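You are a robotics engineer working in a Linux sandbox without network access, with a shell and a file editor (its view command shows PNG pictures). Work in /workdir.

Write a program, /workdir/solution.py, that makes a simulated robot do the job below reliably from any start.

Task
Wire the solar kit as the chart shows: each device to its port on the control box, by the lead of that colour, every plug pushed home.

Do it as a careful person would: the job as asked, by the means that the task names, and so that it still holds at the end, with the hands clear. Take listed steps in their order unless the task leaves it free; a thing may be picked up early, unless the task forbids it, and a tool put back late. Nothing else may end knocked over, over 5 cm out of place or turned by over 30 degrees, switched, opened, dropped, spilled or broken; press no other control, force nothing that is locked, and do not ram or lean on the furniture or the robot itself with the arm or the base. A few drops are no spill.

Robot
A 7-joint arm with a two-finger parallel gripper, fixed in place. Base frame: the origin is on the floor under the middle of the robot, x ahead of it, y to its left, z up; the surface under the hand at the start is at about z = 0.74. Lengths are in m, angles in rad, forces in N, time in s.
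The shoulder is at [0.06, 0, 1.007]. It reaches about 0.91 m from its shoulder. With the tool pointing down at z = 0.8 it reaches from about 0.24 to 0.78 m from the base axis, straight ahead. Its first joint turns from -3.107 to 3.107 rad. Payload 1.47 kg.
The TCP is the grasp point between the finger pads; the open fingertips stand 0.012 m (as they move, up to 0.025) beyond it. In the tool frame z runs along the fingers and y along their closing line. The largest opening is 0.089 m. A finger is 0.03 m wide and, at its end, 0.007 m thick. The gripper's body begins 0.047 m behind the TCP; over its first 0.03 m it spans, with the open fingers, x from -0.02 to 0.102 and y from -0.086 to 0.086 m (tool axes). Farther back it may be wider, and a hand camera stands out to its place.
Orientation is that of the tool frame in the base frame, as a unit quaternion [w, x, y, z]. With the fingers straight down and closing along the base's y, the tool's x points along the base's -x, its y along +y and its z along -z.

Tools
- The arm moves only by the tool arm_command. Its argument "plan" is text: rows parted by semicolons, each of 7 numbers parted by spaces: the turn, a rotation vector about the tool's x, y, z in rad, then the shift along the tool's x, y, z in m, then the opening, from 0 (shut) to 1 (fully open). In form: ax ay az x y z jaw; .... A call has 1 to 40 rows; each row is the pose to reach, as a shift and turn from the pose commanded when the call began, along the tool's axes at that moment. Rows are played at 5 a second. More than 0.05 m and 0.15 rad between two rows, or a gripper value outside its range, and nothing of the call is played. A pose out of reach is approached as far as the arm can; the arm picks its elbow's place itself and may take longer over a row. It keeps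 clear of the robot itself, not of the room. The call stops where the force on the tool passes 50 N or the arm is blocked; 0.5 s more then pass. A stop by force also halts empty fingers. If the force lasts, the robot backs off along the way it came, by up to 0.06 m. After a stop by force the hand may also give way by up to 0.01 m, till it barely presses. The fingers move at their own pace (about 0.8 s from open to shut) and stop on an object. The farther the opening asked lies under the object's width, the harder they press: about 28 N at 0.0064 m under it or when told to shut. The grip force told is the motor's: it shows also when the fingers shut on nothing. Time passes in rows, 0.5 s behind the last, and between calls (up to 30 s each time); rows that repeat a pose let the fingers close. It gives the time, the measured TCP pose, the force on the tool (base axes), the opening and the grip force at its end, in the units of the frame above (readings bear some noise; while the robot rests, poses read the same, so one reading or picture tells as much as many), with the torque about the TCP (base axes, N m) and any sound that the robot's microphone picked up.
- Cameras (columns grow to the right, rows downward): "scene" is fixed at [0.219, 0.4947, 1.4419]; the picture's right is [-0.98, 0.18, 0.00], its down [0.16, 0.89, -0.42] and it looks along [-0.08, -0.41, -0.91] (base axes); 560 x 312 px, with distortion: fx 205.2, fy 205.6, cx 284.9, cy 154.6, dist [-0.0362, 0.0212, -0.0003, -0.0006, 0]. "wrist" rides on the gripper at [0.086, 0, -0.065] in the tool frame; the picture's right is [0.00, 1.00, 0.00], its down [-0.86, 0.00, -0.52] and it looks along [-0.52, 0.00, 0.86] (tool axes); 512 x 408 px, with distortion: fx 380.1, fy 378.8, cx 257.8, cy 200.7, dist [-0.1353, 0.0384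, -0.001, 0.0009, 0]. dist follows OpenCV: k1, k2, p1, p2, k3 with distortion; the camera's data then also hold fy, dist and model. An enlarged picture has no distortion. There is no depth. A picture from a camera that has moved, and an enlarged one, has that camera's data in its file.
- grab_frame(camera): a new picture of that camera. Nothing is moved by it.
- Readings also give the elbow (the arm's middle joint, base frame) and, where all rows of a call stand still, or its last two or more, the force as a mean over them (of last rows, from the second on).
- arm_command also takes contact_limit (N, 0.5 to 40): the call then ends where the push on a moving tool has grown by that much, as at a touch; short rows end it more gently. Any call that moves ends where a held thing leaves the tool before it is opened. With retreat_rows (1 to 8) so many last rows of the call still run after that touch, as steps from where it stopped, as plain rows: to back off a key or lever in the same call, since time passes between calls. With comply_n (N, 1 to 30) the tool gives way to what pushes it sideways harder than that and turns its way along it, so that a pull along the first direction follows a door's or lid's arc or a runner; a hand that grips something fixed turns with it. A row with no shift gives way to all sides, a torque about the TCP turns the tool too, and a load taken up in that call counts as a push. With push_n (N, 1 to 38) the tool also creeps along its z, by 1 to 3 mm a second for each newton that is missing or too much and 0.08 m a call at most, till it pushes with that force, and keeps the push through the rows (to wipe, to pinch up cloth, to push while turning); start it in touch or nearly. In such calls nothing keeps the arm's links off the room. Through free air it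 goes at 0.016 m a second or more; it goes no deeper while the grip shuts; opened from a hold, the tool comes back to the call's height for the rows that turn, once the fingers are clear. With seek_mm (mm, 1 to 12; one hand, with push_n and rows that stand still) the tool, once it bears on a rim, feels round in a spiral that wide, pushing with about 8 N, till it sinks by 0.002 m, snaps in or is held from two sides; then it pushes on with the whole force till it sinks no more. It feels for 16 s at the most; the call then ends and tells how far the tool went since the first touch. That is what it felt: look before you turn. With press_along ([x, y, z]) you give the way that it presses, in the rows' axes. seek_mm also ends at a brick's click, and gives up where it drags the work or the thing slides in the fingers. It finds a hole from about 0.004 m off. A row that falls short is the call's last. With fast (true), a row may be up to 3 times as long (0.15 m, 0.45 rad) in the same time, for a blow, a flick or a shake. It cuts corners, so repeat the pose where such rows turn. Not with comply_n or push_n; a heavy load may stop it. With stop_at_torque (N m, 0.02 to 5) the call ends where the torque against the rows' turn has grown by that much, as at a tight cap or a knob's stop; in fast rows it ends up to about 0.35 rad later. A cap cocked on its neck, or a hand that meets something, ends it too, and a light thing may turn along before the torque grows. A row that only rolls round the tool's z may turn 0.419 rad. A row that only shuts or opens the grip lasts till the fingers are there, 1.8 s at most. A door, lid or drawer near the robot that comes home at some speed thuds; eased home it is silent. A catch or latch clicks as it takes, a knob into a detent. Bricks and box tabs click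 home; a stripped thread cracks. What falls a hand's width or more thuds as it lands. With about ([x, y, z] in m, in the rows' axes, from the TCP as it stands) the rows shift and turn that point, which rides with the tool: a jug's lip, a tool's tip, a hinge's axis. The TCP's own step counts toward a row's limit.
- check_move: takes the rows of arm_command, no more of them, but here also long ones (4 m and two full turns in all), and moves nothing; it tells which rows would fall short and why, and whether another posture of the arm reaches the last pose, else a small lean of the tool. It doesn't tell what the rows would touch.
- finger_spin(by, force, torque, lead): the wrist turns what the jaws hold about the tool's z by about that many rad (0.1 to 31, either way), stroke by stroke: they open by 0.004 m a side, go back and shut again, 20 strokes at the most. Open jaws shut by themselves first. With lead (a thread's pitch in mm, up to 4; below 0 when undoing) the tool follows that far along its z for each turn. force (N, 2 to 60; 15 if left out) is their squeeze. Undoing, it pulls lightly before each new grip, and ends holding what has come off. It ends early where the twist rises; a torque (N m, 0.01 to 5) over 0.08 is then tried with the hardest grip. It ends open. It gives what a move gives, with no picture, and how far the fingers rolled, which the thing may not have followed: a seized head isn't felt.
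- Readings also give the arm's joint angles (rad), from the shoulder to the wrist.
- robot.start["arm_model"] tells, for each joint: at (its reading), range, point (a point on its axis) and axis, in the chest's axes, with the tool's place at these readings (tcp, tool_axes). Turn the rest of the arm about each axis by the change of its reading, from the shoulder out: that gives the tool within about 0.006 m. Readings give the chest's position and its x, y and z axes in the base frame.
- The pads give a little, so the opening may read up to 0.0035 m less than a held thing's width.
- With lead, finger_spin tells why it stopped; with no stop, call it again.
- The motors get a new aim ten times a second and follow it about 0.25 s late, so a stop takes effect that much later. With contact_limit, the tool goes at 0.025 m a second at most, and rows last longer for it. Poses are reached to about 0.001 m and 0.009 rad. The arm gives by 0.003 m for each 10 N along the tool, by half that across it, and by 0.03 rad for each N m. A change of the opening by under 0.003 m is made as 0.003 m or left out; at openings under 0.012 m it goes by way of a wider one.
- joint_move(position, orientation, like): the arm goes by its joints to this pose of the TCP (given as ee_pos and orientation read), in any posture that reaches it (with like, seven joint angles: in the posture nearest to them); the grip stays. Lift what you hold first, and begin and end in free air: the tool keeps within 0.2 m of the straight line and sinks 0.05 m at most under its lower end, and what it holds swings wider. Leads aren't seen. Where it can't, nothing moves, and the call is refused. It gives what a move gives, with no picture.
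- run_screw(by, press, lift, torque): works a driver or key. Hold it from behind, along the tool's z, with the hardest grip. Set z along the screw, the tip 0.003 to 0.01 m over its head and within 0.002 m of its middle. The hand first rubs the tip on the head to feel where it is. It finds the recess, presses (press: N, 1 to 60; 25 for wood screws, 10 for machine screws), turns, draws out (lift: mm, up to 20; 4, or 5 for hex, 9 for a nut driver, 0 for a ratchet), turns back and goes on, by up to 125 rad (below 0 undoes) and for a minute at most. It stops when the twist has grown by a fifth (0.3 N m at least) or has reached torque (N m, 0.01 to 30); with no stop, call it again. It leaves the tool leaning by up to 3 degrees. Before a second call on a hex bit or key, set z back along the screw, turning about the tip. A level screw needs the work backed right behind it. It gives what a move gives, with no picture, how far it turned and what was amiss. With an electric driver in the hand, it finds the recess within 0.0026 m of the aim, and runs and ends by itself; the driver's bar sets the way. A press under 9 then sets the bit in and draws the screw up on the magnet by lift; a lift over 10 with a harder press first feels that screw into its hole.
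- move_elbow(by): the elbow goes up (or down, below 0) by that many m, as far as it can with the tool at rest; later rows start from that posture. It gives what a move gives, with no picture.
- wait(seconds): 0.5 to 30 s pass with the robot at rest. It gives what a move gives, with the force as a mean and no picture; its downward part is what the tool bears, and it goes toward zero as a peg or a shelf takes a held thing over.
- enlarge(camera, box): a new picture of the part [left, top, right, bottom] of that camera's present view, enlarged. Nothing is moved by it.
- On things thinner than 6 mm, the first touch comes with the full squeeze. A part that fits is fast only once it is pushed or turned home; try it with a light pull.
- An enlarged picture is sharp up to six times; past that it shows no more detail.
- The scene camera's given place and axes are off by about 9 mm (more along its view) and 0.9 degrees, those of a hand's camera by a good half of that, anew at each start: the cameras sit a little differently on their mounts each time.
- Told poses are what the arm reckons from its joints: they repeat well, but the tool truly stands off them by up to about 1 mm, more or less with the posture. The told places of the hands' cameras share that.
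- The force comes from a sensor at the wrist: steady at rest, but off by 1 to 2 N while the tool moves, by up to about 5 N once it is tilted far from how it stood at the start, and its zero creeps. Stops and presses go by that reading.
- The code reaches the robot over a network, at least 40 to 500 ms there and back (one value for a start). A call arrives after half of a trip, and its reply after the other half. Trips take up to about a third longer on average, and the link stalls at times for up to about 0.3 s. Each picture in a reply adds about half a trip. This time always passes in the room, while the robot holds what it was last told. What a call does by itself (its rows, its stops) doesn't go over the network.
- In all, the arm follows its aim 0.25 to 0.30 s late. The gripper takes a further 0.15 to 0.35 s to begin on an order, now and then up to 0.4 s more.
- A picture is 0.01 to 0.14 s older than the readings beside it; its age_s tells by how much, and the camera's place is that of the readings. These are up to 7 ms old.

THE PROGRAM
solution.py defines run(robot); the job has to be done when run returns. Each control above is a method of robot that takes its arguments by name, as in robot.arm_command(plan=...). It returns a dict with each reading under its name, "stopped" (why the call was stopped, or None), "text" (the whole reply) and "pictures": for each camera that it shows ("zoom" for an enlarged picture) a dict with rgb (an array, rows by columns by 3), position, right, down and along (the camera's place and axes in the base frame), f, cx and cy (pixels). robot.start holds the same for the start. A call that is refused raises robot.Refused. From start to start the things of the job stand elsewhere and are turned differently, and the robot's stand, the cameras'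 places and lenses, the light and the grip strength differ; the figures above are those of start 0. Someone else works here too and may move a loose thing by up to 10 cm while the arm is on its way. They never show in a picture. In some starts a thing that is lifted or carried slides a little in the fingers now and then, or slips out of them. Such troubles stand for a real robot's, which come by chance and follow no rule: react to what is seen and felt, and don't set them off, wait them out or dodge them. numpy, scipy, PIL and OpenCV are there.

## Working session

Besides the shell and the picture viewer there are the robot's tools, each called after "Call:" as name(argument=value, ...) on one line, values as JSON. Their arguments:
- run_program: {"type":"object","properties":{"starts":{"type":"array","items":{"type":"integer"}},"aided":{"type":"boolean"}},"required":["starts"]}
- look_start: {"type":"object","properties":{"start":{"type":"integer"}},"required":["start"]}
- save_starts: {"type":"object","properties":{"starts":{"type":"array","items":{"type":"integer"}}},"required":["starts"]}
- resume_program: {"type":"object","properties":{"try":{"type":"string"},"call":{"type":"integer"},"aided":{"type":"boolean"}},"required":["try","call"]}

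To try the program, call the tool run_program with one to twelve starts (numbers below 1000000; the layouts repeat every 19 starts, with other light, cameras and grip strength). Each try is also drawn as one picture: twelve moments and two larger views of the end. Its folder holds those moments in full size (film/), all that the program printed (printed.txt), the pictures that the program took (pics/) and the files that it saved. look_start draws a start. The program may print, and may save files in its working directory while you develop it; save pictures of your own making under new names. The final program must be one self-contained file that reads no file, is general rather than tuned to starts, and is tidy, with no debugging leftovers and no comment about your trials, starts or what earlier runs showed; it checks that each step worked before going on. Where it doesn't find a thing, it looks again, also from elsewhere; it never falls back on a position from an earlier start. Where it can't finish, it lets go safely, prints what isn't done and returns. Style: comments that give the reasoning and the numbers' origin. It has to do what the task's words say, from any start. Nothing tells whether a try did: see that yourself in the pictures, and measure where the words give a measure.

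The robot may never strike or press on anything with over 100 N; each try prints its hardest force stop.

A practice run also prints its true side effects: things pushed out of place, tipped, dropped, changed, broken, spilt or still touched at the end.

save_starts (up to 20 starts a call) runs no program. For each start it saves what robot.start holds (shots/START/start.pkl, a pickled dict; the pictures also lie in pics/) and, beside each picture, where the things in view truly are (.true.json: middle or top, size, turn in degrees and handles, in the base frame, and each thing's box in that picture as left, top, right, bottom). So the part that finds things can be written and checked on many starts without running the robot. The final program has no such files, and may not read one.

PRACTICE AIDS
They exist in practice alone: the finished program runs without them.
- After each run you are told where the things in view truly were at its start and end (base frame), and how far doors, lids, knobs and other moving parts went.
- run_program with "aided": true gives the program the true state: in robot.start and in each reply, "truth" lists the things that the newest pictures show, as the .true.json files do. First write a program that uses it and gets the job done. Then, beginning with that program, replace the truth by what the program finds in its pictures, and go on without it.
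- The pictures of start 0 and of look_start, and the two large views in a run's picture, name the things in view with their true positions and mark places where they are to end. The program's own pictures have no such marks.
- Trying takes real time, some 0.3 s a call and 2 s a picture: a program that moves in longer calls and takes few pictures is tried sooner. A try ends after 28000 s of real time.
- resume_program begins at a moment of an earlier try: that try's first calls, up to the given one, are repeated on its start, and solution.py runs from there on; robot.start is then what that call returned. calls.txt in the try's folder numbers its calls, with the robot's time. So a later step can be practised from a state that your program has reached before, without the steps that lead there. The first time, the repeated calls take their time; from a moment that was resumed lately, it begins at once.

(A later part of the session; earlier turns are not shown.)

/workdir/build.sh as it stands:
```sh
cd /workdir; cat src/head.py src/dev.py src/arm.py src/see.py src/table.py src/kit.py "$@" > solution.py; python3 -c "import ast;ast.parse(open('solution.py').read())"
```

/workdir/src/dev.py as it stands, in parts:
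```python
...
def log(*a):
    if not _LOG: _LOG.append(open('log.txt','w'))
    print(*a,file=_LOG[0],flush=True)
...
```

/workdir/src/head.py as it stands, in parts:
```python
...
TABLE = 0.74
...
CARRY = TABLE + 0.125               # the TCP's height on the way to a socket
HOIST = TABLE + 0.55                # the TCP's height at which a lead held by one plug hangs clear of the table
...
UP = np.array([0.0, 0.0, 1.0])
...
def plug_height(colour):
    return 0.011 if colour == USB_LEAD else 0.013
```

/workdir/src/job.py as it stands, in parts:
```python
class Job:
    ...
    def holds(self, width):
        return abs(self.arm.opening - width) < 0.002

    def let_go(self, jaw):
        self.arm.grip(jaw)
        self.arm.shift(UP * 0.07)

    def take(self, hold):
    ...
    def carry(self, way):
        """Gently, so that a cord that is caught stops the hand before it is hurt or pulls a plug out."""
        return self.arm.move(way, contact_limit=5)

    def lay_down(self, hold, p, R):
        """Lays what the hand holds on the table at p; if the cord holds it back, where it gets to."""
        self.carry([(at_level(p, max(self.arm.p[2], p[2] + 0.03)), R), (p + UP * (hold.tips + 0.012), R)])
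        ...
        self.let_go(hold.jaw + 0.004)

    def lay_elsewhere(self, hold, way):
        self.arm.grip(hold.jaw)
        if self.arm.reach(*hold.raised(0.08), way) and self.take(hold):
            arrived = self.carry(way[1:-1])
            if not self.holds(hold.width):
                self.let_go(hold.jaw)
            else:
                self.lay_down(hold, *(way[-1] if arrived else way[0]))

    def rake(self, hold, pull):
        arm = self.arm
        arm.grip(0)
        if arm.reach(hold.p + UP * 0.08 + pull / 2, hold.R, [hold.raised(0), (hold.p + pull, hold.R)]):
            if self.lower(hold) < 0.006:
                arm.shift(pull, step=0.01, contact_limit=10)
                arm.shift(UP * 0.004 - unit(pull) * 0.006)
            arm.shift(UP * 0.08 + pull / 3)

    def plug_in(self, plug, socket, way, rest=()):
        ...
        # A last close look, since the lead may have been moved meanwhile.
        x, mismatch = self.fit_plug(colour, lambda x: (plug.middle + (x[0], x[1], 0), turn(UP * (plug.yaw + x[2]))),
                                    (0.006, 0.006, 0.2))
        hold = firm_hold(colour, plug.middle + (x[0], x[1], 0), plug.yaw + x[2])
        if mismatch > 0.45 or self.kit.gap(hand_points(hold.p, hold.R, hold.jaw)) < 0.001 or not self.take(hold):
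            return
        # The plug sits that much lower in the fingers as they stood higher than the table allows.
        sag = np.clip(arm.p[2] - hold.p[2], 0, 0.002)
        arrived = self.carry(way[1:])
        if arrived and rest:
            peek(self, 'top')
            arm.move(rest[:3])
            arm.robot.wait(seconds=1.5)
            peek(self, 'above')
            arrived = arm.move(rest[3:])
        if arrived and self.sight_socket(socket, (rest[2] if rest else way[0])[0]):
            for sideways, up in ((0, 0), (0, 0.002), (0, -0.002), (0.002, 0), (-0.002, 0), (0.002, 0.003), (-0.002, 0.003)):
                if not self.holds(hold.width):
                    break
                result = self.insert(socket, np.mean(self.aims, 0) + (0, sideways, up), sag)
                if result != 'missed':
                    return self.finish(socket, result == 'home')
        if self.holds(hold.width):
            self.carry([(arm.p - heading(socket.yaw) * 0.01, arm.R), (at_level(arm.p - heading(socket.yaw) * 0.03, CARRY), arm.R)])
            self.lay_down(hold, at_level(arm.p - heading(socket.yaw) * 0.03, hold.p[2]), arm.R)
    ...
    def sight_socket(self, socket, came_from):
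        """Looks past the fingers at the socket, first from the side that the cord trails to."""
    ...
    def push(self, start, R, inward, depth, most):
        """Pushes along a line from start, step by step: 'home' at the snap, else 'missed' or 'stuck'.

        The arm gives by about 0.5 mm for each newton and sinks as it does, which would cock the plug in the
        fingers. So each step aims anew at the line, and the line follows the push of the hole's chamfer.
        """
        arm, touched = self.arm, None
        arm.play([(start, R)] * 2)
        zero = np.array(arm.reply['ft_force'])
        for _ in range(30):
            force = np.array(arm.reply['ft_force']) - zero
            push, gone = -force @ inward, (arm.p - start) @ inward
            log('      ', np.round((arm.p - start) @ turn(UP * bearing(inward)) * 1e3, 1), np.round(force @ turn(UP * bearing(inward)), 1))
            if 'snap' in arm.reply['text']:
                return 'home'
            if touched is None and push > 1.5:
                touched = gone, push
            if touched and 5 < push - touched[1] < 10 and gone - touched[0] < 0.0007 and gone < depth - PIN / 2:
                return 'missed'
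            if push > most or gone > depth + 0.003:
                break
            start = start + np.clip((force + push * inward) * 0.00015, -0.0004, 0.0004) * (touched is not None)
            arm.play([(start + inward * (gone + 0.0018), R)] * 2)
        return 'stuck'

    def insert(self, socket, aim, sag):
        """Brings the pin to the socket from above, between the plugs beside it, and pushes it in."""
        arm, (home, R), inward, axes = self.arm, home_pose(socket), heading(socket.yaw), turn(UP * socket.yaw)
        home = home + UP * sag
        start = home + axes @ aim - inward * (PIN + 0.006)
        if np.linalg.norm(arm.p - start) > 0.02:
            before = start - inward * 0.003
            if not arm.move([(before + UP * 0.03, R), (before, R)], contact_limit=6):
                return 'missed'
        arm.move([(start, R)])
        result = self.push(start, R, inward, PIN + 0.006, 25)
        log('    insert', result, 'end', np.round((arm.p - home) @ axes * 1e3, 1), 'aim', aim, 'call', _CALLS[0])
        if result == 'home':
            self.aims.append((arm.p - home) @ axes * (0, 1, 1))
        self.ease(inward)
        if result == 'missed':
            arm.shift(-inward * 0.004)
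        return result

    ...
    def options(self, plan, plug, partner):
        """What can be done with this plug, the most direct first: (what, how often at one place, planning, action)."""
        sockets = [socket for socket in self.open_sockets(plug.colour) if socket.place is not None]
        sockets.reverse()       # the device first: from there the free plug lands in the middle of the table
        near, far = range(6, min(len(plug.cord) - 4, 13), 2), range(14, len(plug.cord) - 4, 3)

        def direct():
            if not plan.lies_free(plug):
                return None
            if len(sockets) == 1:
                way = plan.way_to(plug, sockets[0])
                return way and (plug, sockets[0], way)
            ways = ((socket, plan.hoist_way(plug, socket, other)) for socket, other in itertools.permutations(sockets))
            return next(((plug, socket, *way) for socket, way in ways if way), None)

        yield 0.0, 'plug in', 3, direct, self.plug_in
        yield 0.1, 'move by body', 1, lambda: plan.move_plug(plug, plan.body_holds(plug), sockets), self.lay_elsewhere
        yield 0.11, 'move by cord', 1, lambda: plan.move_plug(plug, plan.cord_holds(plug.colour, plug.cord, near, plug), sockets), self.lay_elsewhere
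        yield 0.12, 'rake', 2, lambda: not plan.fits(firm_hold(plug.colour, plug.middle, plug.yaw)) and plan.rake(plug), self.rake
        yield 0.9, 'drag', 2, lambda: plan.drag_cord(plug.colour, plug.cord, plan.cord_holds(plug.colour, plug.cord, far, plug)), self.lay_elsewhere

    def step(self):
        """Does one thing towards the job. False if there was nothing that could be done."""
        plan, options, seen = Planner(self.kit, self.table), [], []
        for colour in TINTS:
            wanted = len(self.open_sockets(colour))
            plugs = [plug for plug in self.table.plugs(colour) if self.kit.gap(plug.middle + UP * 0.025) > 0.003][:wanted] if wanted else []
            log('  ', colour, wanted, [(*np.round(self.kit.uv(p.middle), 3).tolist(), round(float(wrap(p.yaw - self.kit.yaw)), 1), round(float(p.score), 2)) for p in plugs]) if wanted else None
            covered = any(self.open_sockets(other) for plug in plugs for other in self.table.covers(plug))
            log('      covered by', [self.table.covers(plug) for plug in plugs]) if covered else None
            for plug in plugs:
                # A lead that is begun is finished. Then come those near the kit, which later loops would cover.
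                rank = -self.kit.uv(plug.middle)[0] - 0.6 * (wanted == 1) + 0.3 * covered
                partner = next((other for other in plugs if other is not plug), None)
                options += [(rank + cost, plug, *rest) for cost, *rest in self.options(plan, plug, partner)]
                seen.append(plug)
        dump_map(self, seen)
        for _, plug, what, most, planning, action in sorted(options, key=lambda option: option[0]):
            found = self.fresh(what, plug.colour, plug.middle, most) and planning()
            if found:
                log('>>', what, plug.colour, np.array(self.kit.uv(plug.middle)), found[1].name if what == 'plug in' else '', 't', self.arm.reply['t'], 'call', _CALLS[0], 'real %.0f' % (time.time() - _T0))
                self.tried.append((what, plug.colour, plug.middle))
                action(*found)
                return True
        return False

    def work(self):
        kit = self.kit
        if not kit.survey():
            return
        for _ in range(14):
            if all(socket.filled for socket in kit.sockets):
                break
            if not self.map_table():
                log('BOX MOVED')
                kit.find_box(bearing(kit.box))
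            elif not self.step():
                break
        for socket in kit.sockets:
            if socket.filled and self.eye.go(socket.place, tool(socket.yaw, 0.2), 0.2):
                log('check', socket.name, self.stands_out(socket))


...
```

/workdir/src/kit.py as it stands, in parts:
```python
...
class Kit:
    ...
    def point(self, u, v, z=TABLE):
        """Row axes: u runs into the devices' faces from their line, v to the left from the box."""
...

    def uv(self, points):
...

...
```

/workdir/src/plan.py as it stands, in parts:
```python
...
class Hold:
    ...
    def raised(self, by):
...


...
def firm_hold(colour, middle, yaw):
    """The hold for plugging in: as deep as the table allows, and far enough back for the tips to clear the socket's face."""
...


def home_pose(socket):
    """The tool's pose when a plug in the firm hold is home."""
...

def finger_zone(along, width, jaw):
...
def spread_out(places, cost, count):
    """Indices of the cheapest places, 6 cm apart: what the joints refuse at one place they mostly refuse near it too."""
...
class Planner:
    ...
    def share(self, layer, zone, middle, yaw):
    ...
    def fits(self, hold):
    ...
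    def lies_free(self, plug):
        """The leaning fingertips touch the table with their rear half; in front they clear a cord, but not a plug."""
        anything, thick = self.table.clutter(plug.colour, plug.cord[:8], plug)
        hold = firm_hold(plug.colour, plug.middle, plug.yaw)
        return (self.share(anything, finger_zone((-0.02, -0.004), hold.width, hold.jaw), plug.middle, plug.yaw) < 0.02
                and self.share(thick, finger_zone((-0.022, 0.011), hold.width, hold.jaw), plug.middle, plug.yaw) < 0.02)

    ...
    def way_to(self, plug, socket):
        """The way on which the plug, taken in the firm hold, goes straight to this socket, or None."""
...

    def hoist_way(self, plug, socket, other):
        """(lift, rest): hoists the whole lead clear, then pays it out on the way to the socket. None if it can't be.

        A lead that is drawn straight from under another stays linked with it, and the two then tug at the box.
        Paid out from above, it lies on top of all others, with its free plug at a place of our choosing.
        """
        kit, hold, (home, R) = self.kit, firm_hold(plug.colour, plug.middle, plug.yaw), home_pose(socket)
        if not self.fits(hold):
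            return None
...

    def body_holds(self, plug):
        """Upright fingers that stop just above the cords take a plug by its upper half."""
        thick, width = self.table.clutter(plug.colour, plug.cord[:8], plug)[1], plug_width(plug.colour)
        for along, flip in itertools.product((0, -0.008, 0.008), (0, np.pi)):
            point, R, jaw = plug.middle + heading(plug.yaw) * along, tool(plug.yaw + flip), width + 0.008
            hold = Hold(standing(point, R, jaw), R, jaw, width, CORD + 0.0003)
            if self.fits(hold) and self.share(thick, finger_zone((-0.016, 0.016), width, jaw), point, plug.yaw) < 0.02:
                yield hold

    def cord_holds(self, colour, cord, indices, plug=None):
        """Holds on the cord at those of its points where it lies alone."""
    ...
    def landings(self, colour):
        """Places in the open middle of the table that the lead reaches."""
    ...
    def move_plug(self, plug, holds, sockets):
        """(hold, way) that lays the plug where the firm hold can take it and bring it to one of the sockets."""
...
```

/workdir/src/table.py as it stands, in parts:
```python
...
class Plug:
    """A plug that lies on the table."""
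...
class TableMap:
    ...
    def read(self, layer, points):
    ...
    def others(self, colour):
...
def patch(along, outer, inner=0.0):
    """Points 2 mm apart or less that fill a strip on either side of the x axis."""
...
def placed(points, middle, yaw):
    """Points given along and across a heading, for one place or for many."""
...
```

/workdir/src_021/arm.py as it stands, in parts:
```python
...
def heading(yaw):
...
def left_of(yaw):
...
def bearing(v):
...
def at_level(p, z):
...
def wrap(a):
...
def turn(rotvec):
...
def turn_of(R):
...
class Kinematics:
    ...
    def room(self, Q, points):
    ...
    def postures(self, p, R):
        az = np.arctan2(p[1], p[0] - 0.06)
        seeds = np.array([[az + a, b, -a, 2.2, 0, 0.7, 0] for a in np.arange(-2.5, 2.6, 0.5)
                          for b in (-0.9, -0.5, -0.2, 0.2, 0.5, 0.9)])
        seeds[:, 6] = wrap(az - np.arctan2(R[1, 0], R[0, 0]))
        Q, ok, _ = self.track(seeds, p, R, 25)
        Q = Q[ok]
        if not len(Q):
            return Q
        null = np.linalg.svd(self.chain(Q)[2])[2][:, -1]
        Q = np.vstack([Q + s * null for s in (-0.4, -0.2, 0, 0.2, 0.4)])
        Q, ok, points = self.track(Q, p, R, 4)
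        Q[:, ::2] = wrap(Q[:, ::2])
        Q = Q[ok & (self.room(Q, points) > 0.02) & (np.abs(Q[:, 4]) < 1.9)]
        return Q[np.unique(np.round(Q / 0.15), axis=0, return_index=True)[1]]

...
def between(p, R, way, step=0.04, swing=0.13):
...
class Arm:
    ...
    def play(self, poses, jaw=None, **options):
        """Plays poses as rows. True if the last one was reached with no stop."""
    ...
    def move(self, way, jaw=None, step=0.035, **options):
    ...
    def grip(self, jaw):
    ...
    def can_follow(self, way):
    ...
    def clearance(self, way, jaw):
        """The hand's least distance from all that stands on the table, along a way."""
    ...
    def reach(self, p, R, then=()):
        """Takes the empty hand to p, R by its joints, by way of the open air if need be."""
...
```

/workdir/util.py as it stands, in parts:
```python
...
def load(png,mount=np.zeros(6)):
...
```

View /workdir/v/b.png

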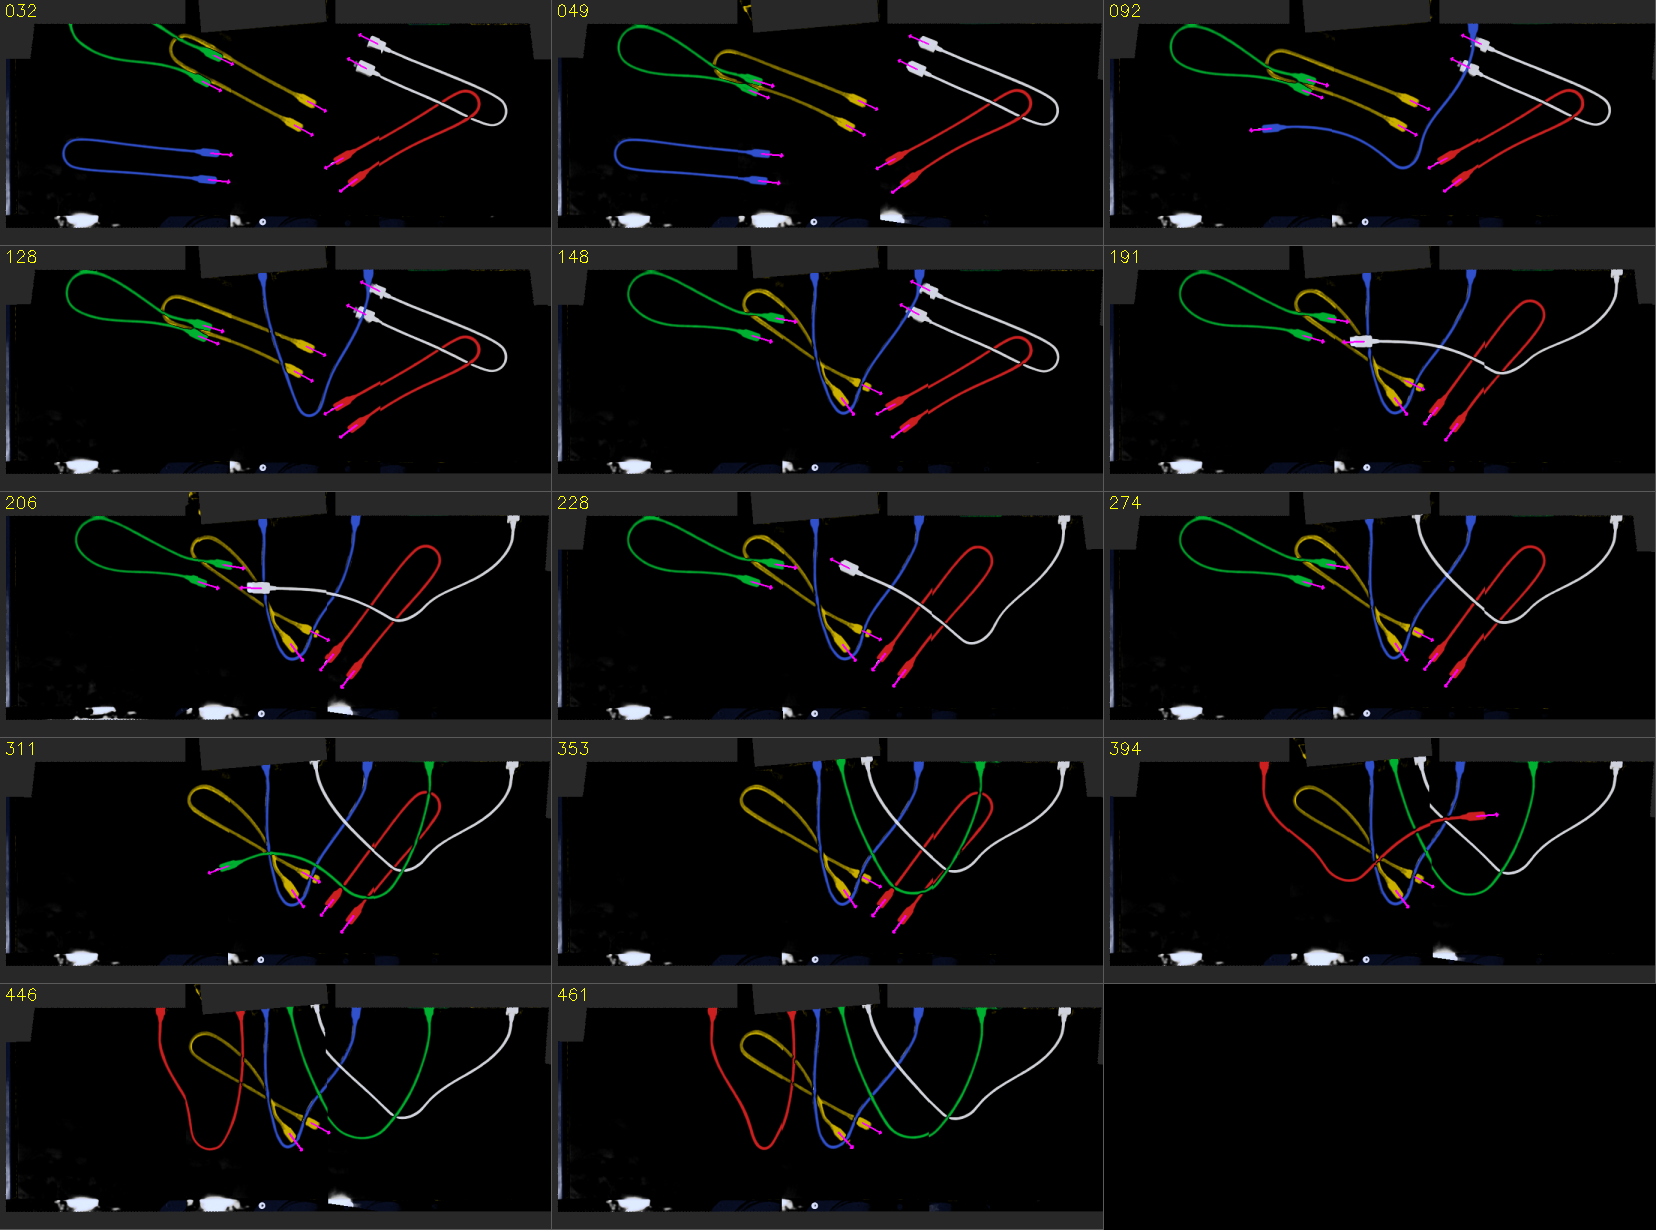

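View /workdir/v/a.png

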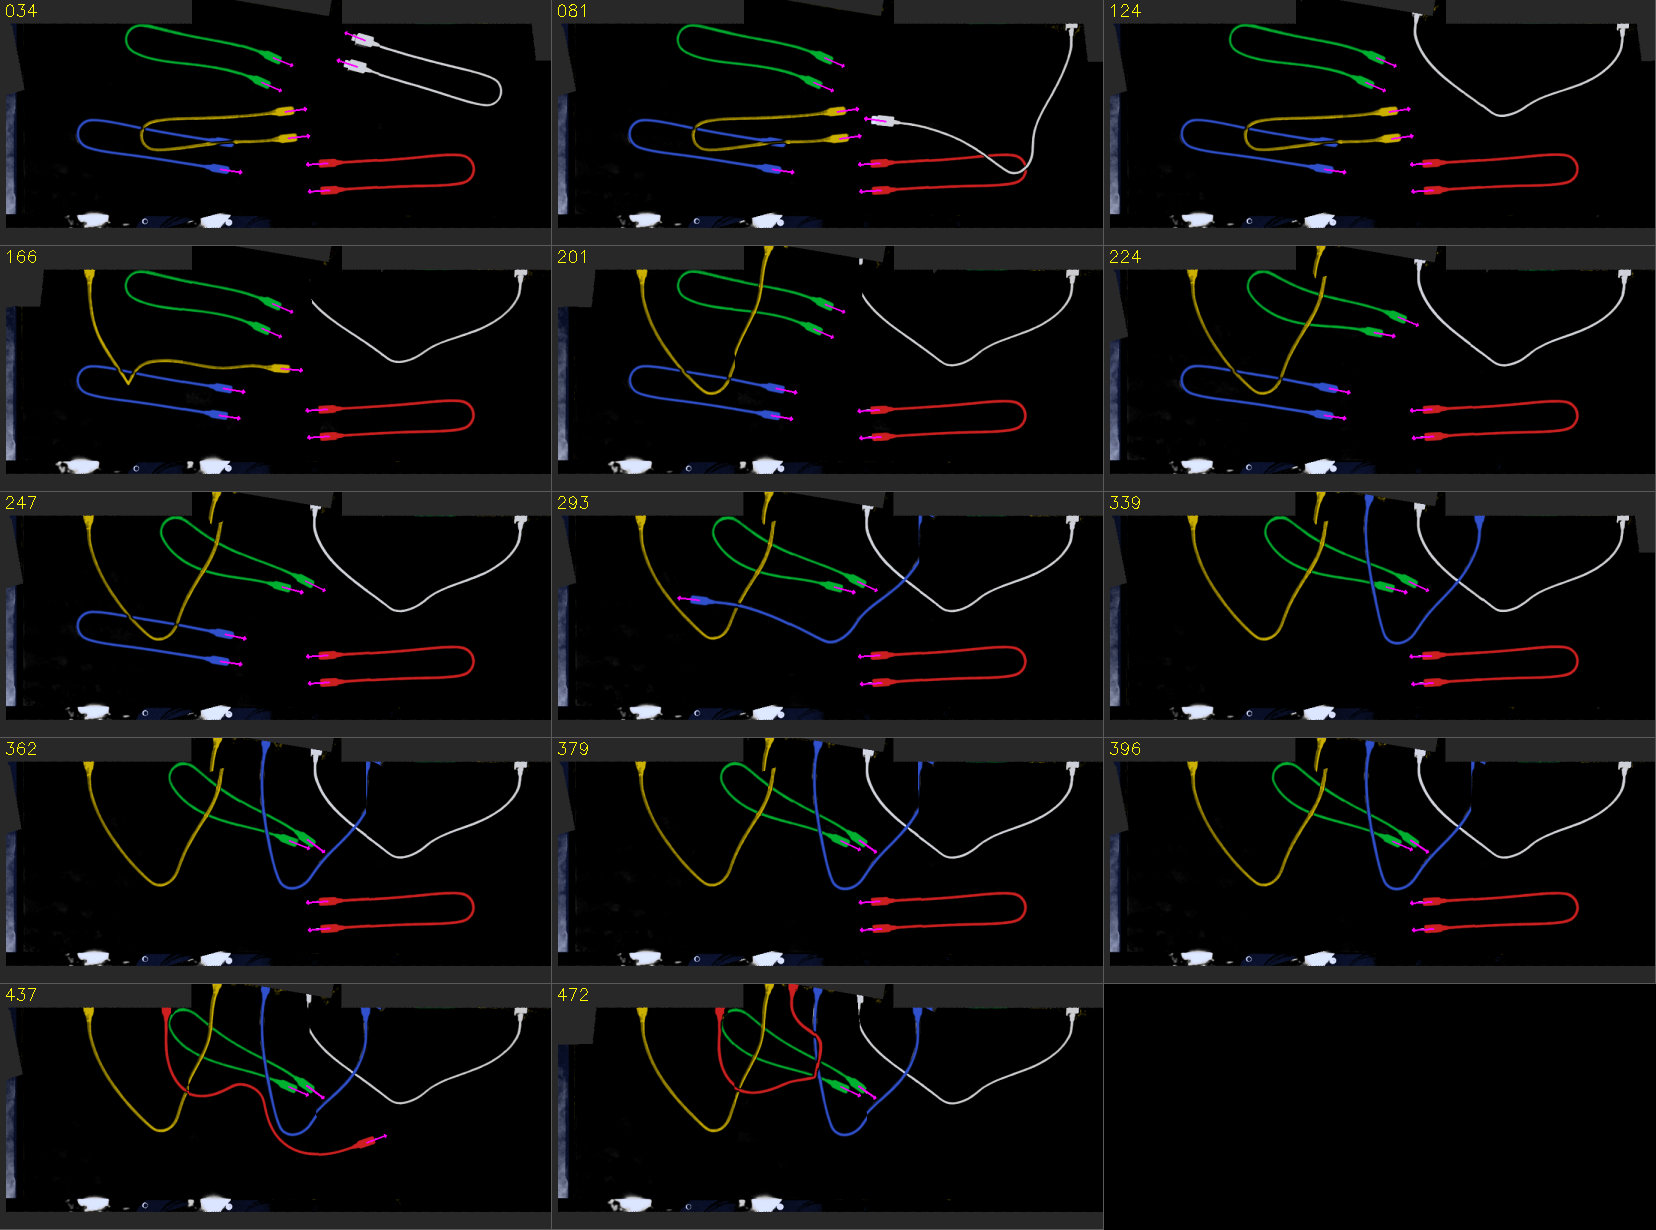

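```bash
cd /workdir && python3 - <<'E'
def sub(f,a,b):
    s=open(f).read(); assert s.count(a)==1,(f,a,s.count(a)); open(f,'w').write(s.replace(a,b))
s=open('src/plan.py').read()
a=s.index("    def hoist_way(self"); b=s.index("    def body_holds(self")
s=s[:a]+'''    def crowding(self, colour, places, yaws):
        """How much of the other leads lies where this lead's plug would land, to within the 2 cm that it strays."""
        clutter = np.float32(self.table.others(colour) > 0.4)
        return (3 * self.share(clutter, patch((-0.04, 0.035), 0.025)[::3], places, yaws)
                + 2 * self.share(clutter, patch((-0.06, 0.06), 0.045)[::7], places, yaws)
                + np.abs(self.kit.uv(places)[0] + 0.15))

    def hoist(self, plug, hold, landing, end, yaw, then=()):
        """(lift, rest): hoists the whole lead clear and pays it out again. None if the arm can't.

        A lead that is drawn straight from under another stays linked with it, and the two then tug at the box.
        Paid out from above it lies on top of all others: its far plug at the landing, and the hand at `end`
        with this plug pointing along yaw.
        """
        short = wrap(yaw - plug.yaw)
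        R, (u, v) = turn(UP * short) @ hold.R, self.kit.uv(plug.cord[:40].mean(0))
        middle = self.kit.point(np.clip(u, -0.2, -0.14), v, TABLE + 0.3)
        # The cord leaves the plug backwards and hangs 5 cm behind the hand. The way down bulges, so that the
        # far plug tips over towards the hand.
        above = at_level(landing + heading(yaw) * 0.05, HOIST)
        down = [(above, R)] + [(at_level(above + (end - above) * across, end[2] + (HOIST - 0.04 - end[2]) * high), R)
                               for across, high in ((0, 1), (0.47, 0.8), (0.83, 0.42), (1, 0))]
        for radius, swing in itertools.product((0.42, 0.33), (short, short - np.sign(short) * 2 * np.pi)):
            top, over = (at_level(p * min(1, radius / np.hypot(*p[:2])), HOIST) for p in (middle, above))
            turned = [turn(UP * swing * t) @ hold.R for t in (0.2, 0.5, 0.8)]
            lift = [(hold.p, hold.R), hold.raised(0.04), (middle, hold.R), (top, turned[0])]
            rest = [((top + over) / 2, turned[1]), (over, turned[2])] + down
            if (self.arm.clearance(lift + rest, hold.width) > 0.003
                    and self.arm.can_follow([hold.raised(0.08), *lift, *rest, *then])):
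                log('    landing', np.array(self.kit.uv(landing)), 'swing %.1f radius %.2f' % (swing, radius))
                return lift, rest
        return None

    def hoist_to(self, plug, socket, other):
        """The hoist that brings a lead's first plug to this socket and lays the second ready for the other."""
        kit, hold, (home, R) = self.kit, firm_hold(plug.colour, plug.middle, plug.yaw), home_pose(socket)
        before, places = at_level(home - heading(socket.yaw) * 0.05, CARRY), self.landings(plug.colour)
        span, yaws = np.linalg.norm((places - before)[:, :2], axis=1), bearing(places - before)
        # The free plug lands on the side of its own socket, so that the lead will make a plain loop.
        side = np.sign((other.place - socket.place) @ left_of(kit.yaw))
        cost = (self.crowding(plug.colour, places, yaws) + np.abs(span - 0.35) + 5 * np.maximum(np.abs(span - 0.33) - 0.07, 0)
                + 10 * (side * (places - socket.place) @ left_of(kit.yaw) < 0.15))
        for k in spread_out(places, cost, 3 * self.fits(hold)):
            if self.way_to(Plug(plug.colour, at_level(places[k], plug.middle[2]), yaws[k], 0), other):
                way = self.hoist(plug, hold, places[k], before, socket.yaw, [(home, R)])
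                if way:
                    return way
        return None

    def lay_out(self, plug, holds):
        """(hold, lift, rest) that hoists a loose lead and lays it out with both plugs in the open."""
        places = self.landings(plug.colour)
        cost = self.crowding(plug.colour, places, np.full(len(places), self.kit.yaw + np.pi / 2))
        for hold in itertools.islice(holds, 4):
            for k in spread_out(places, cost, 2):
                j = np.argmin(cost + 3 * np.abs(np.linalg.norm(places - places[k], axis=1) - 0.32))
                for far, near in ((places[j], places[k]), (places[k], places[j])):
                    swing = turn(UP * (bearing(near - far) - plug.yaw))
                    end = replace(hold, p=at_level(near + swing @ (hold.p - plug.middle), hold.p[2]), R=swing @ hold.R)
                    way = self.fits(end) and self.hoist(plug, hold, far, end.raised(0.07)[0], bearing(near - far), [end.raised(0)])
                    if way:
                        return hold, *way
        return None

'''+s[b:]
open('src/plan.py','w').write(s)
sub('src/plan.py',"""        return (self.share(anything, finger_zone((-0.02, -0.004)""","""        across = self.table.read(self.table.others(plug.colour), placed(patch((-0.024, 0.014), 0.001), plug.middle, plug.yaw))
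        return ((across > 0.6).mean() < 0.02
                and self.share(anything, finger_zone((-0.02, -0.004)""")
sub('src/job.py','''        return self.arm.move(way, contact_limit=5)
''','''        arm, rows = self.arm, between(self.arm.p, self.arm.R, way, 0.035)
        for _ in range(4):
            zero = np.array(arm.reply['ft_force'])
            if arm.play(rows, contact_limit=5):
                return True
            # A plug that only jerked past another cord leaves no force behind.
            if arm.opening < 0.002 or np.linalg.norm(arm.reply['ft_force'] - zero) > 3.5:
                break
            nearest = np.argmin([np.linalg.norm(p - arm.p) + 0.1 * np.linalg.norm(turn_of(R.T @ arm.R)) for p, R in rows])
            rows = between(arm.p, arm.R, rows[min(nearest + 1, len(rows) - 1):], 0.036, 0.135)
        return False

    def bring(self, way, rest):
        """Carries the lead along the way; after a hoist it hangs free, and the rest needs no feeling."""
        arrived = self.carry(way[1:])
        if arrived and rest:
            self.arm.move(rest[:3])
            self.arm.robot.wait(seconds=1.5)        # till it has stopped swinging
            return self.arm.move(rest[3:])
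        return arrived
''')
s=open('src/job.py').read()
a=s.index("        arrived = self.carry(way[1:])\n        if arrived and rest:\n            peek"); b=s.index("            for sideways, up in")
s=s[:a]+"        probe(self, 'taken', colour)\n        if self.bring(way, rest) and self.sight_socket(socket, (rest[2] if rest else way[0])[0]):\n            probe(self, 'brought', colour)\n"+s[b:]
a=s.index("    def lay_elsewhere"); b=s.index("    def rake")
s=s[:a]+'''    def lay_elsewhere(self, hold, way, rest=()):
        self.arm.grip(hold.jaw)
        if self.arm.reach(*hold.raised(0.08), [*way, *rest]) and self.take(hold):
            arrived = self.bring(way if rest else way[:-1], rest)
            p, R = (rest or way)[-1] if arrived else way[0]
            if self.holds(hold.width):
                self.lay_down(hold, at_level(p, hold.p[2]), R)
            else:
                self.let_go(hold.jaw)

'''+s[b:]
s=s.replace("plan.hoist_way(","plan.hoist_to(")
s=s.replace("lambda: plan.move_plug(plug, plan.body_holds(plug), sockets)","lambda: move(plan.body_holds(plug))").replace("lambda: plan.move_plug(plug, plan.cord_holds(plug.colour, plug.cord, near, plug), sockets)","lambda: move(plan.cord_holds(plug.colour, plug.cord, near, plug))")
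s=s.replace("        yield 0.0, 'plug in'","""        def move(holds):
            return plan.move_plug(plug, holds, sockets) if len(sockets) == 1 else plan.lay_out(plug, holds)

        yield 0.0, 'plug in'""")
s=s.replace("+ 0.3 * covered","+ 0.06 * covered").replace("yield 0.1, 'move by body'","yield 0.14, 'move by body'").replace("yield 0.11,","yield 0.15,").replace("yield 0.12,","yield 0.16,")
s=s.replace("        return abs(self.arm.opening - width) < 0.002","        return abs(self.arm.opening - width) < 0.0025 and self.arm.opening > 0.002")
s=s.replace("""np.round(force @ turn(UP * bearing(inward)), 1))""","""np.round(force @ turn(UP * bearing(inward)), 1),
                np.round((np.array(arm.reply['ft_torque']) - zt - np.cross(inward * 0.03 - UP * 0.022, force)) @ turn(UP * bearing(inward)) * 1e3), np.round(turn_of(arm.R @ R.T) @ turn(UP * bearing(inward)) * 1e3))""").replace("        for _ in range(30):\n            force","        zt = np.array(arm.reply['ft_torque'])\n        for _ in range(30):\n            force")
s=s.replace("        if result == 'home':\n","        probe(self, 'pushed', socket.colour)\n        if result == 'home':\n")
open('src/job.py','w').write(s)
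open('src/dev.py','a').write('''def probe(job,name,colour):
    r=job.arm.robot.grab_frame(camera='wrist'); a=job.arm
    T=[t for t in r.get('truth',[]) if t['name']==colour+' plug']
    if not T: return
    t=min(T,key=lambda t:np.linalg.norm(t['centre']-a.p)); h=firm_hold(colour,np.array([0,0,TABLE+plug_height(colour)/2]),0.0)
    nominal=a.p+a.R@h.R.T@(np.array([0,0,TABLE+plug_height(colour)/2])-h.p); yaw=bearing(-a.R[:,0])
    log('    PROBE',name,np.round((t['centre']-nominal)@turn(UP*yaw)*1e3,1),'yaw',round((t['yaw']-np.degrees(yaw))%180-90),'tilt',t['tilt'],'z',t['foot_top_z'])
''')
E
sed -i 's/hoist_way/hoist_to/' t16.py; python3 t16.py runs/021_start9/state_034.pkl $(ls runs/021_start12/state* | head -1) $(ls runs/021_start4/state* | head -1) | cut -c1-110
```

```text
runs/021_start9/state_034.pkl
yellow [-0.15 -0.04] set() free True     landing [-0.15 -0.07] swing 1.4 radius 0.42
yellow [-0.19 -0.04] set() free True     landing [-0.15 -0.07] swing 1.4 radius 0.42
red [-0.28 -0.11] set() free True     landing [-0.15 -0.18] swing -1.6 radius 0.42
red [-0.23 -0.11] set() free True     landing [-0.15 -0.18] swing -1.6 radius 0.42
blue [-0.24  0.07] set() free True     landing [-0.11  0.17] swing 1.7 radius 0.42
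green [-0.1  0. ] set() free True     landing [-0.1   0.06] swing -4.3 radius 0.33
green [-0.06 -0.02] set() free True   NONE0.5
white [-0.07 -0.16] set() free True     landing [-0.15 -0.12] swing -1.2 radius 0.42
white [-0.03 -0.17] set() free True   NONE0.1
runs/021_start12/state_034.pkl
yellow [-0.13 -0.07] {'blue'} free True     landing [-0.15 -0.05] swing 1.0 radius 0.33
yellow [-0.09 -0.05] {'blue'} free True     landing [-0.15 -0.05] swing 1.0 radius 0.42
red [-0.24 -0.11] set() free True     landing [-0.25 -0.13] swing 5.3 radius 0.33
red [-0.28 -0.09] set() free True     landing [-0.19 -0.16] swing 5.3 radius 0.33
blue [-0.22  0.1 ] set() free True     landing [-0.13  0.18] swing 2.0 radius 0.33
blue [-0.26  0.12] set() free False     landing [-0.13  0.18] swing 2.0 radius 0.33
green [-0.05  0.15] set() free True   NONE0.1
green [-0.01  0.15] set() free True   NONE0.1
white [-0.13 -0.17] set() free True     landing [-0.19 -0.09] swing -1.9 radius 0.42
white [-0.08 -0.16] set() free True     landing [-0.19 -0.09] swing -1.8 radius 0.42
runs/021_start4/state_030.pkl
yellow [-0.18  0.06] {'blue'} free False     landing [-0.15 -0.06] swing 1.1 radius 0.42
yellow [-0.14  0.08] {'blue', 'green'} free False     landing [-0.15 -0.06] swing 1.1 radius 0.42
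red [-0.22 -0.14] set() free True     landing [-0.17 -0.18] swing 5.3 radius 0.33
red [-0.18 -0.17] set() free True     landing [-0.17 -0.18] swing 5.3 radius 0.33
blue [-0.27  0.04] set() free True     landing [-0.25  0.07] swing 1.4 radius 0.42
blue [-0.23  0.03] {'yellow'} free True     landing [-0.25  0.07] swing 1.4 radius 0.42
green [-0.14  0.03] set() free True     landing [-0.15 -0.01] swing 0.9 radius 0.42
green [-0.09  0.01] set() free True     landing [-0.15 -0.01] swing 1.2 radius 0.42
white [-0.07 -0.24] set() free True     landing [-0.13 -0.14] swing -0.9 radius 0.42
white [-0.1  -0.21] set() free True     landing [-0.13 -0.14] swing -0.9 radius 0.42
```

```bash
cd /workdir && grep -h REFUSED runs/021_start{4,12,9}/log.txt runs/022*/log.txt | cut -c15-200 | sed 's/  */ /g' | head -16; grep -c REFUSED runs/021*/log.txt; grep -i -h "refus" runs/021_start4/calls.txt runs/021_start12/calls.txt | head -5 | cut -c1-300
```

```text
[0.5893 0.2278 0.8483] [ 0.9015 0.5666 -0.6979 1.7849 0.7915 1.0126 1.2666] [-2.745 -0.721 -1.653 1.26 -0.559 1.941 -2.398]
[0.4197 0.1623 1.1 ] [ 1.2342 -0.5066 -0.754 2.0415 -0.0642 1.3638 1.98 ] [-3.058 -0.679 -1.384 1.529 -0.49 1.895 -2.328]
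[0.3576 0.3002 1.0897] [-0.5444 0.3943 1.6216 1.6029 -0.3182 1.7993 -2.8312] [-2.801 -0.738 -1.6 1.299 -0.548 1.899 -2.168]
[0.3446 0.2894 1.1 ] [-0.6849 0.3704 1.7511 1.6372 -0.2902 1.8128 -2.8382] [-3.046 -0.841 -1.271 1.541 -0.595 1.927 -2.007]
[0.3564 0.2988 1.0638] [-0.8379 0.6972 2.04 1.9326 -0.6099 1.5711 -2.6081] [-3.046 -0.841 -1.271 1.541 -0.595 1.927 -2.007]
[0.3448 0.2891 1.1 ] [-0.8702 0.6923 2.1248 1.8714 -0.5767 1.6639 -2.608 ] [-3.049 -0.841 -1.267 1.546 -0.593 1.927 -2.005]
[0.5322 0.1254 1.0897] [-0.6022 0.6897 1.4618 1.257 -0.6308 1.9858 -2.8734] [-3.049 -0.841 -1.267 1.546 -0.593 1.927 -2.005]
[0.438 0.1032 1.1 ] [-1.1866 0.5541 1.8907 1.6778 -0.4533 1.8848 -2.8502] [-3.047 -0.841 -1.267 1.543 -0.592 1.929 -2.005]
[0.1826 0.4762 1.0897] [-2.7428 -0.6935 -1.6848 1.2639 -0.532 1.9256 -2.4153] [-1.016 -0.393 1.518 1.604 0.319 1.799 2.845]
[0.1611 0.4202 1.1 ] [-3.0847 -0.5737 -1.4558 1.5345 -0.405 1.8525 -2.4079] [-0.904 -0.44 1.367 1.634 0.347 1.834 2.803]
[0.1826 0.4762 1.0897] [-2.7428 -0.6935 -1.6848 1.2639 -0.532 1.9256 -2.4153] [ 2.128 0.365 -1.604 1.606 0.297 1.792 2.864]
[0.1611 0.4202 1.1 ] [-3.0847 -0.5737 -1.4558 1.5345 -0.405 1.8525 -2.4079] [ 2.25 0.414 -1.766 1.635 0.328 1.827 2.82 ]
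[0.1611 0.4202 1.1 ] [-3.0847 -0.5737 -1.4558 1.5345 -0.405 1.8525 -2.4079] [-0.017 -0.695 0.7 2.196 0.515 1.204 2.852]
[0.3375 0.3491 0.8483] [ 1.6454 0.0031 -0.7868 2.4898 0.4574 0.4632 2.0286] [-2.751 -0.728 -1.637 1.264 -0.567 1.941 -2.386]
[0.3127 0.3236 1.1 ] [ 1.5615 -0.5171 -0.5885 2.1366 -0.1241 1.1922 2.5928] [-3.061 -0.679 -1.384 1.532 -0.492 1.892 -2.325]
[0.3576 0.3002 1.0897] [-0.5444 0.3943 1.6216 1.6029 -0.3182 1.7993 -2.8312] [-2.801 -0.742 -1.6 1.297 -0.546 1.901 -2.171]
runs/021_start0/log.txt:0
runs/021_start1/log.txt:0
runs/021_start12/log.txt:2
runs/021_start4/log.txt:22
runs/021_start7/log.txt:0
runs/021_start9/log.txt:1
```

```bash
cd /workdir && grep -h -B1 -A2 REFUSED runs/022_start9/log.txt | cut -c1-200 | sed 's/  */ /g'; grep -h REFUSED runs/01[67]*/log.txt | sed 's/  */ /g; s/\[ /[/g' | awk '{q=$5; gsub(/\[/,"",q); c=$12; gsub(/\[/,"",c); if (q>-2.4 && q<2.4 && c>-2.4 && c<2.4) print}' | head -8; python3 - <<'E'
import pickle,numpy as np
for s in range(19):
    st=pickle.load(open(f'/workdir/shots/{s}/start.pkl','rb')); print(s,np.round(st['joint angles'],1),np.round(st['ee_pos'],2),end=' | ' if s%2==0 else '\n')
E
```

```text
 fit [-0.0001 -0.0044 -0.0094 -0.0032 -0.0131 0.0066 0.582 -0.0237 0.7751 -0.1716] rms 0.26
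 REFUSED [0.449 0.0298 1.1 ] [ 2.4525 0.6545 -2.4672 2.1876 0.1774 1.2181 -2.4773] [ 2.93 0.799 -2.95 2.578 0.087 0.707 -3.056]
 ports ['0.95', '0.95', '0.91', '0.90', '0.90'] [ 0.0008 -0.0002 0. ] 5
 fit [-0.0001 -0.005 -0.0078 -0.009 -0.0137 0.0058 0.5834 -0.0242 0.7751 -0.1687] rms 0.30
0 [ 1.3 -0.9 -0.9  2.1 -0.7  1.6 -2.6] [ 0.42 -0.04  1.05] | 1 [ 1.3 -0.9 -0.8  2.2 -0.6  1.6 -2.5] [0.39 0.03 1.05]
2 [ 1.3 -0.9 -0.8  2.2 -0.6  1.6 -2.5] [0.39 0.02 1.06] | 3 [-0.5 -0.   0.   1.8  0.   1.4  2.6] [ 0.47 -0.23  1.06]
4 [ 1.2 -0.7 -0.6  2.2 -0.4  1.5 -2.5] [0.38 0.09 1.08] | 5 [ 0.4  0.   0.1  1.6 -0.   1.6 -2.6] [0.47 0.25 1.12]
6 [ 1.3 -0.4  0.   2.2  0.   1.3 -1.9] [0.17 0.34 1.05] | 7 [ 0.9 -0.1  0.   1.9  0.   1.3 -2.3] [0.35 0.35 1.05]
8 [ 1.1  0.1  0.   1.8 -0.   1.3 -2.1] [0.3  0.44 1.03] | 9 [ 1.2 -0.6 -0.6  2.2 -0.3  1.4 -2.4] [0.37 0.13 1.06]
10 [ 1.1 -0.5 -0.4  2.  -0.2  1.5 -2.4] [0.36 0.18 1.11] | 11 [ 1.3 -0.8 -0.8  2.2 -0.5  1.6 -2.4] [0.39 0.06 1.07]
12 [ 0.7 -0.2  0.   1.8  0.   1.5 -2.4] [0.36 0.29 1.11] | 13 [ 1.4 -0.8 -0.9  2.  -0.6  1.7 -2.5] [0.42 0.02 1.09]
14 [ 1.3  0.1  0.   1.5  0.   1.6 -1.8] [0.18 0.47 1.12] | 15 [ 1.  -0.4 -0.   2.2  0.   1.4 -2.1] [0.25 0.31 1.06]
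16 [ 0.6 -0.1  0.   1.9  0.   1.3 -2.5] [0.44 0.26 1.04] | 17 [ 1.7 -0.   0.   1.7  0.   1.5 -1.4] [-0.02  0.46  1.11]
18 [ 1.4 -0.8 -0.8  2.1 -0.6  1.7 -2.4] [0.4  0.04 1.09] | 
```

```bash
cd /workdir && python3 - <<'E'
def sub(f,a,b):
    s=open(f).read(); assert s.count(a)==1,(f,a,s.count(a)); open(f,'w').write(s.replace(a,b))
sub('src/arm.py',"np.arange(-2.5, 2.6, 0.5)","np.arange(-1.75, 1.8, 0.35)")
sub('src/arm.py',"""        Q = Q[ok & (self.room(Q, points) > 0.02) & (np.abs(Q[:, 4]) < 1.9)]
""","""        # Postures with the shoulder or the wrist turned backwards add nothing, and the way to them leads round the back.
        plain = (np.abs(Q[:, 0] - az) < 2) & (np.abs(Q[:, 0]) < 2.6) & (np.abs(Q[:, 0] + Q[:, 2] - az) < 1.7) & (np.abs(Q[:, 4]) < 1.9)
        Q = Q[ok & plain & (self.room(Q, points) > 0.02)]
""")
sub('src/job.py',"for _ in range(14):","for _ in range(16):")
E
python3 t16.py $(ls runs/021_start12/state* | head -1) $(ls runs/021_start4/state* | head -1) | grep -c NONE; sh build.sh src/plan.py src/job.py
```

```text
5
```

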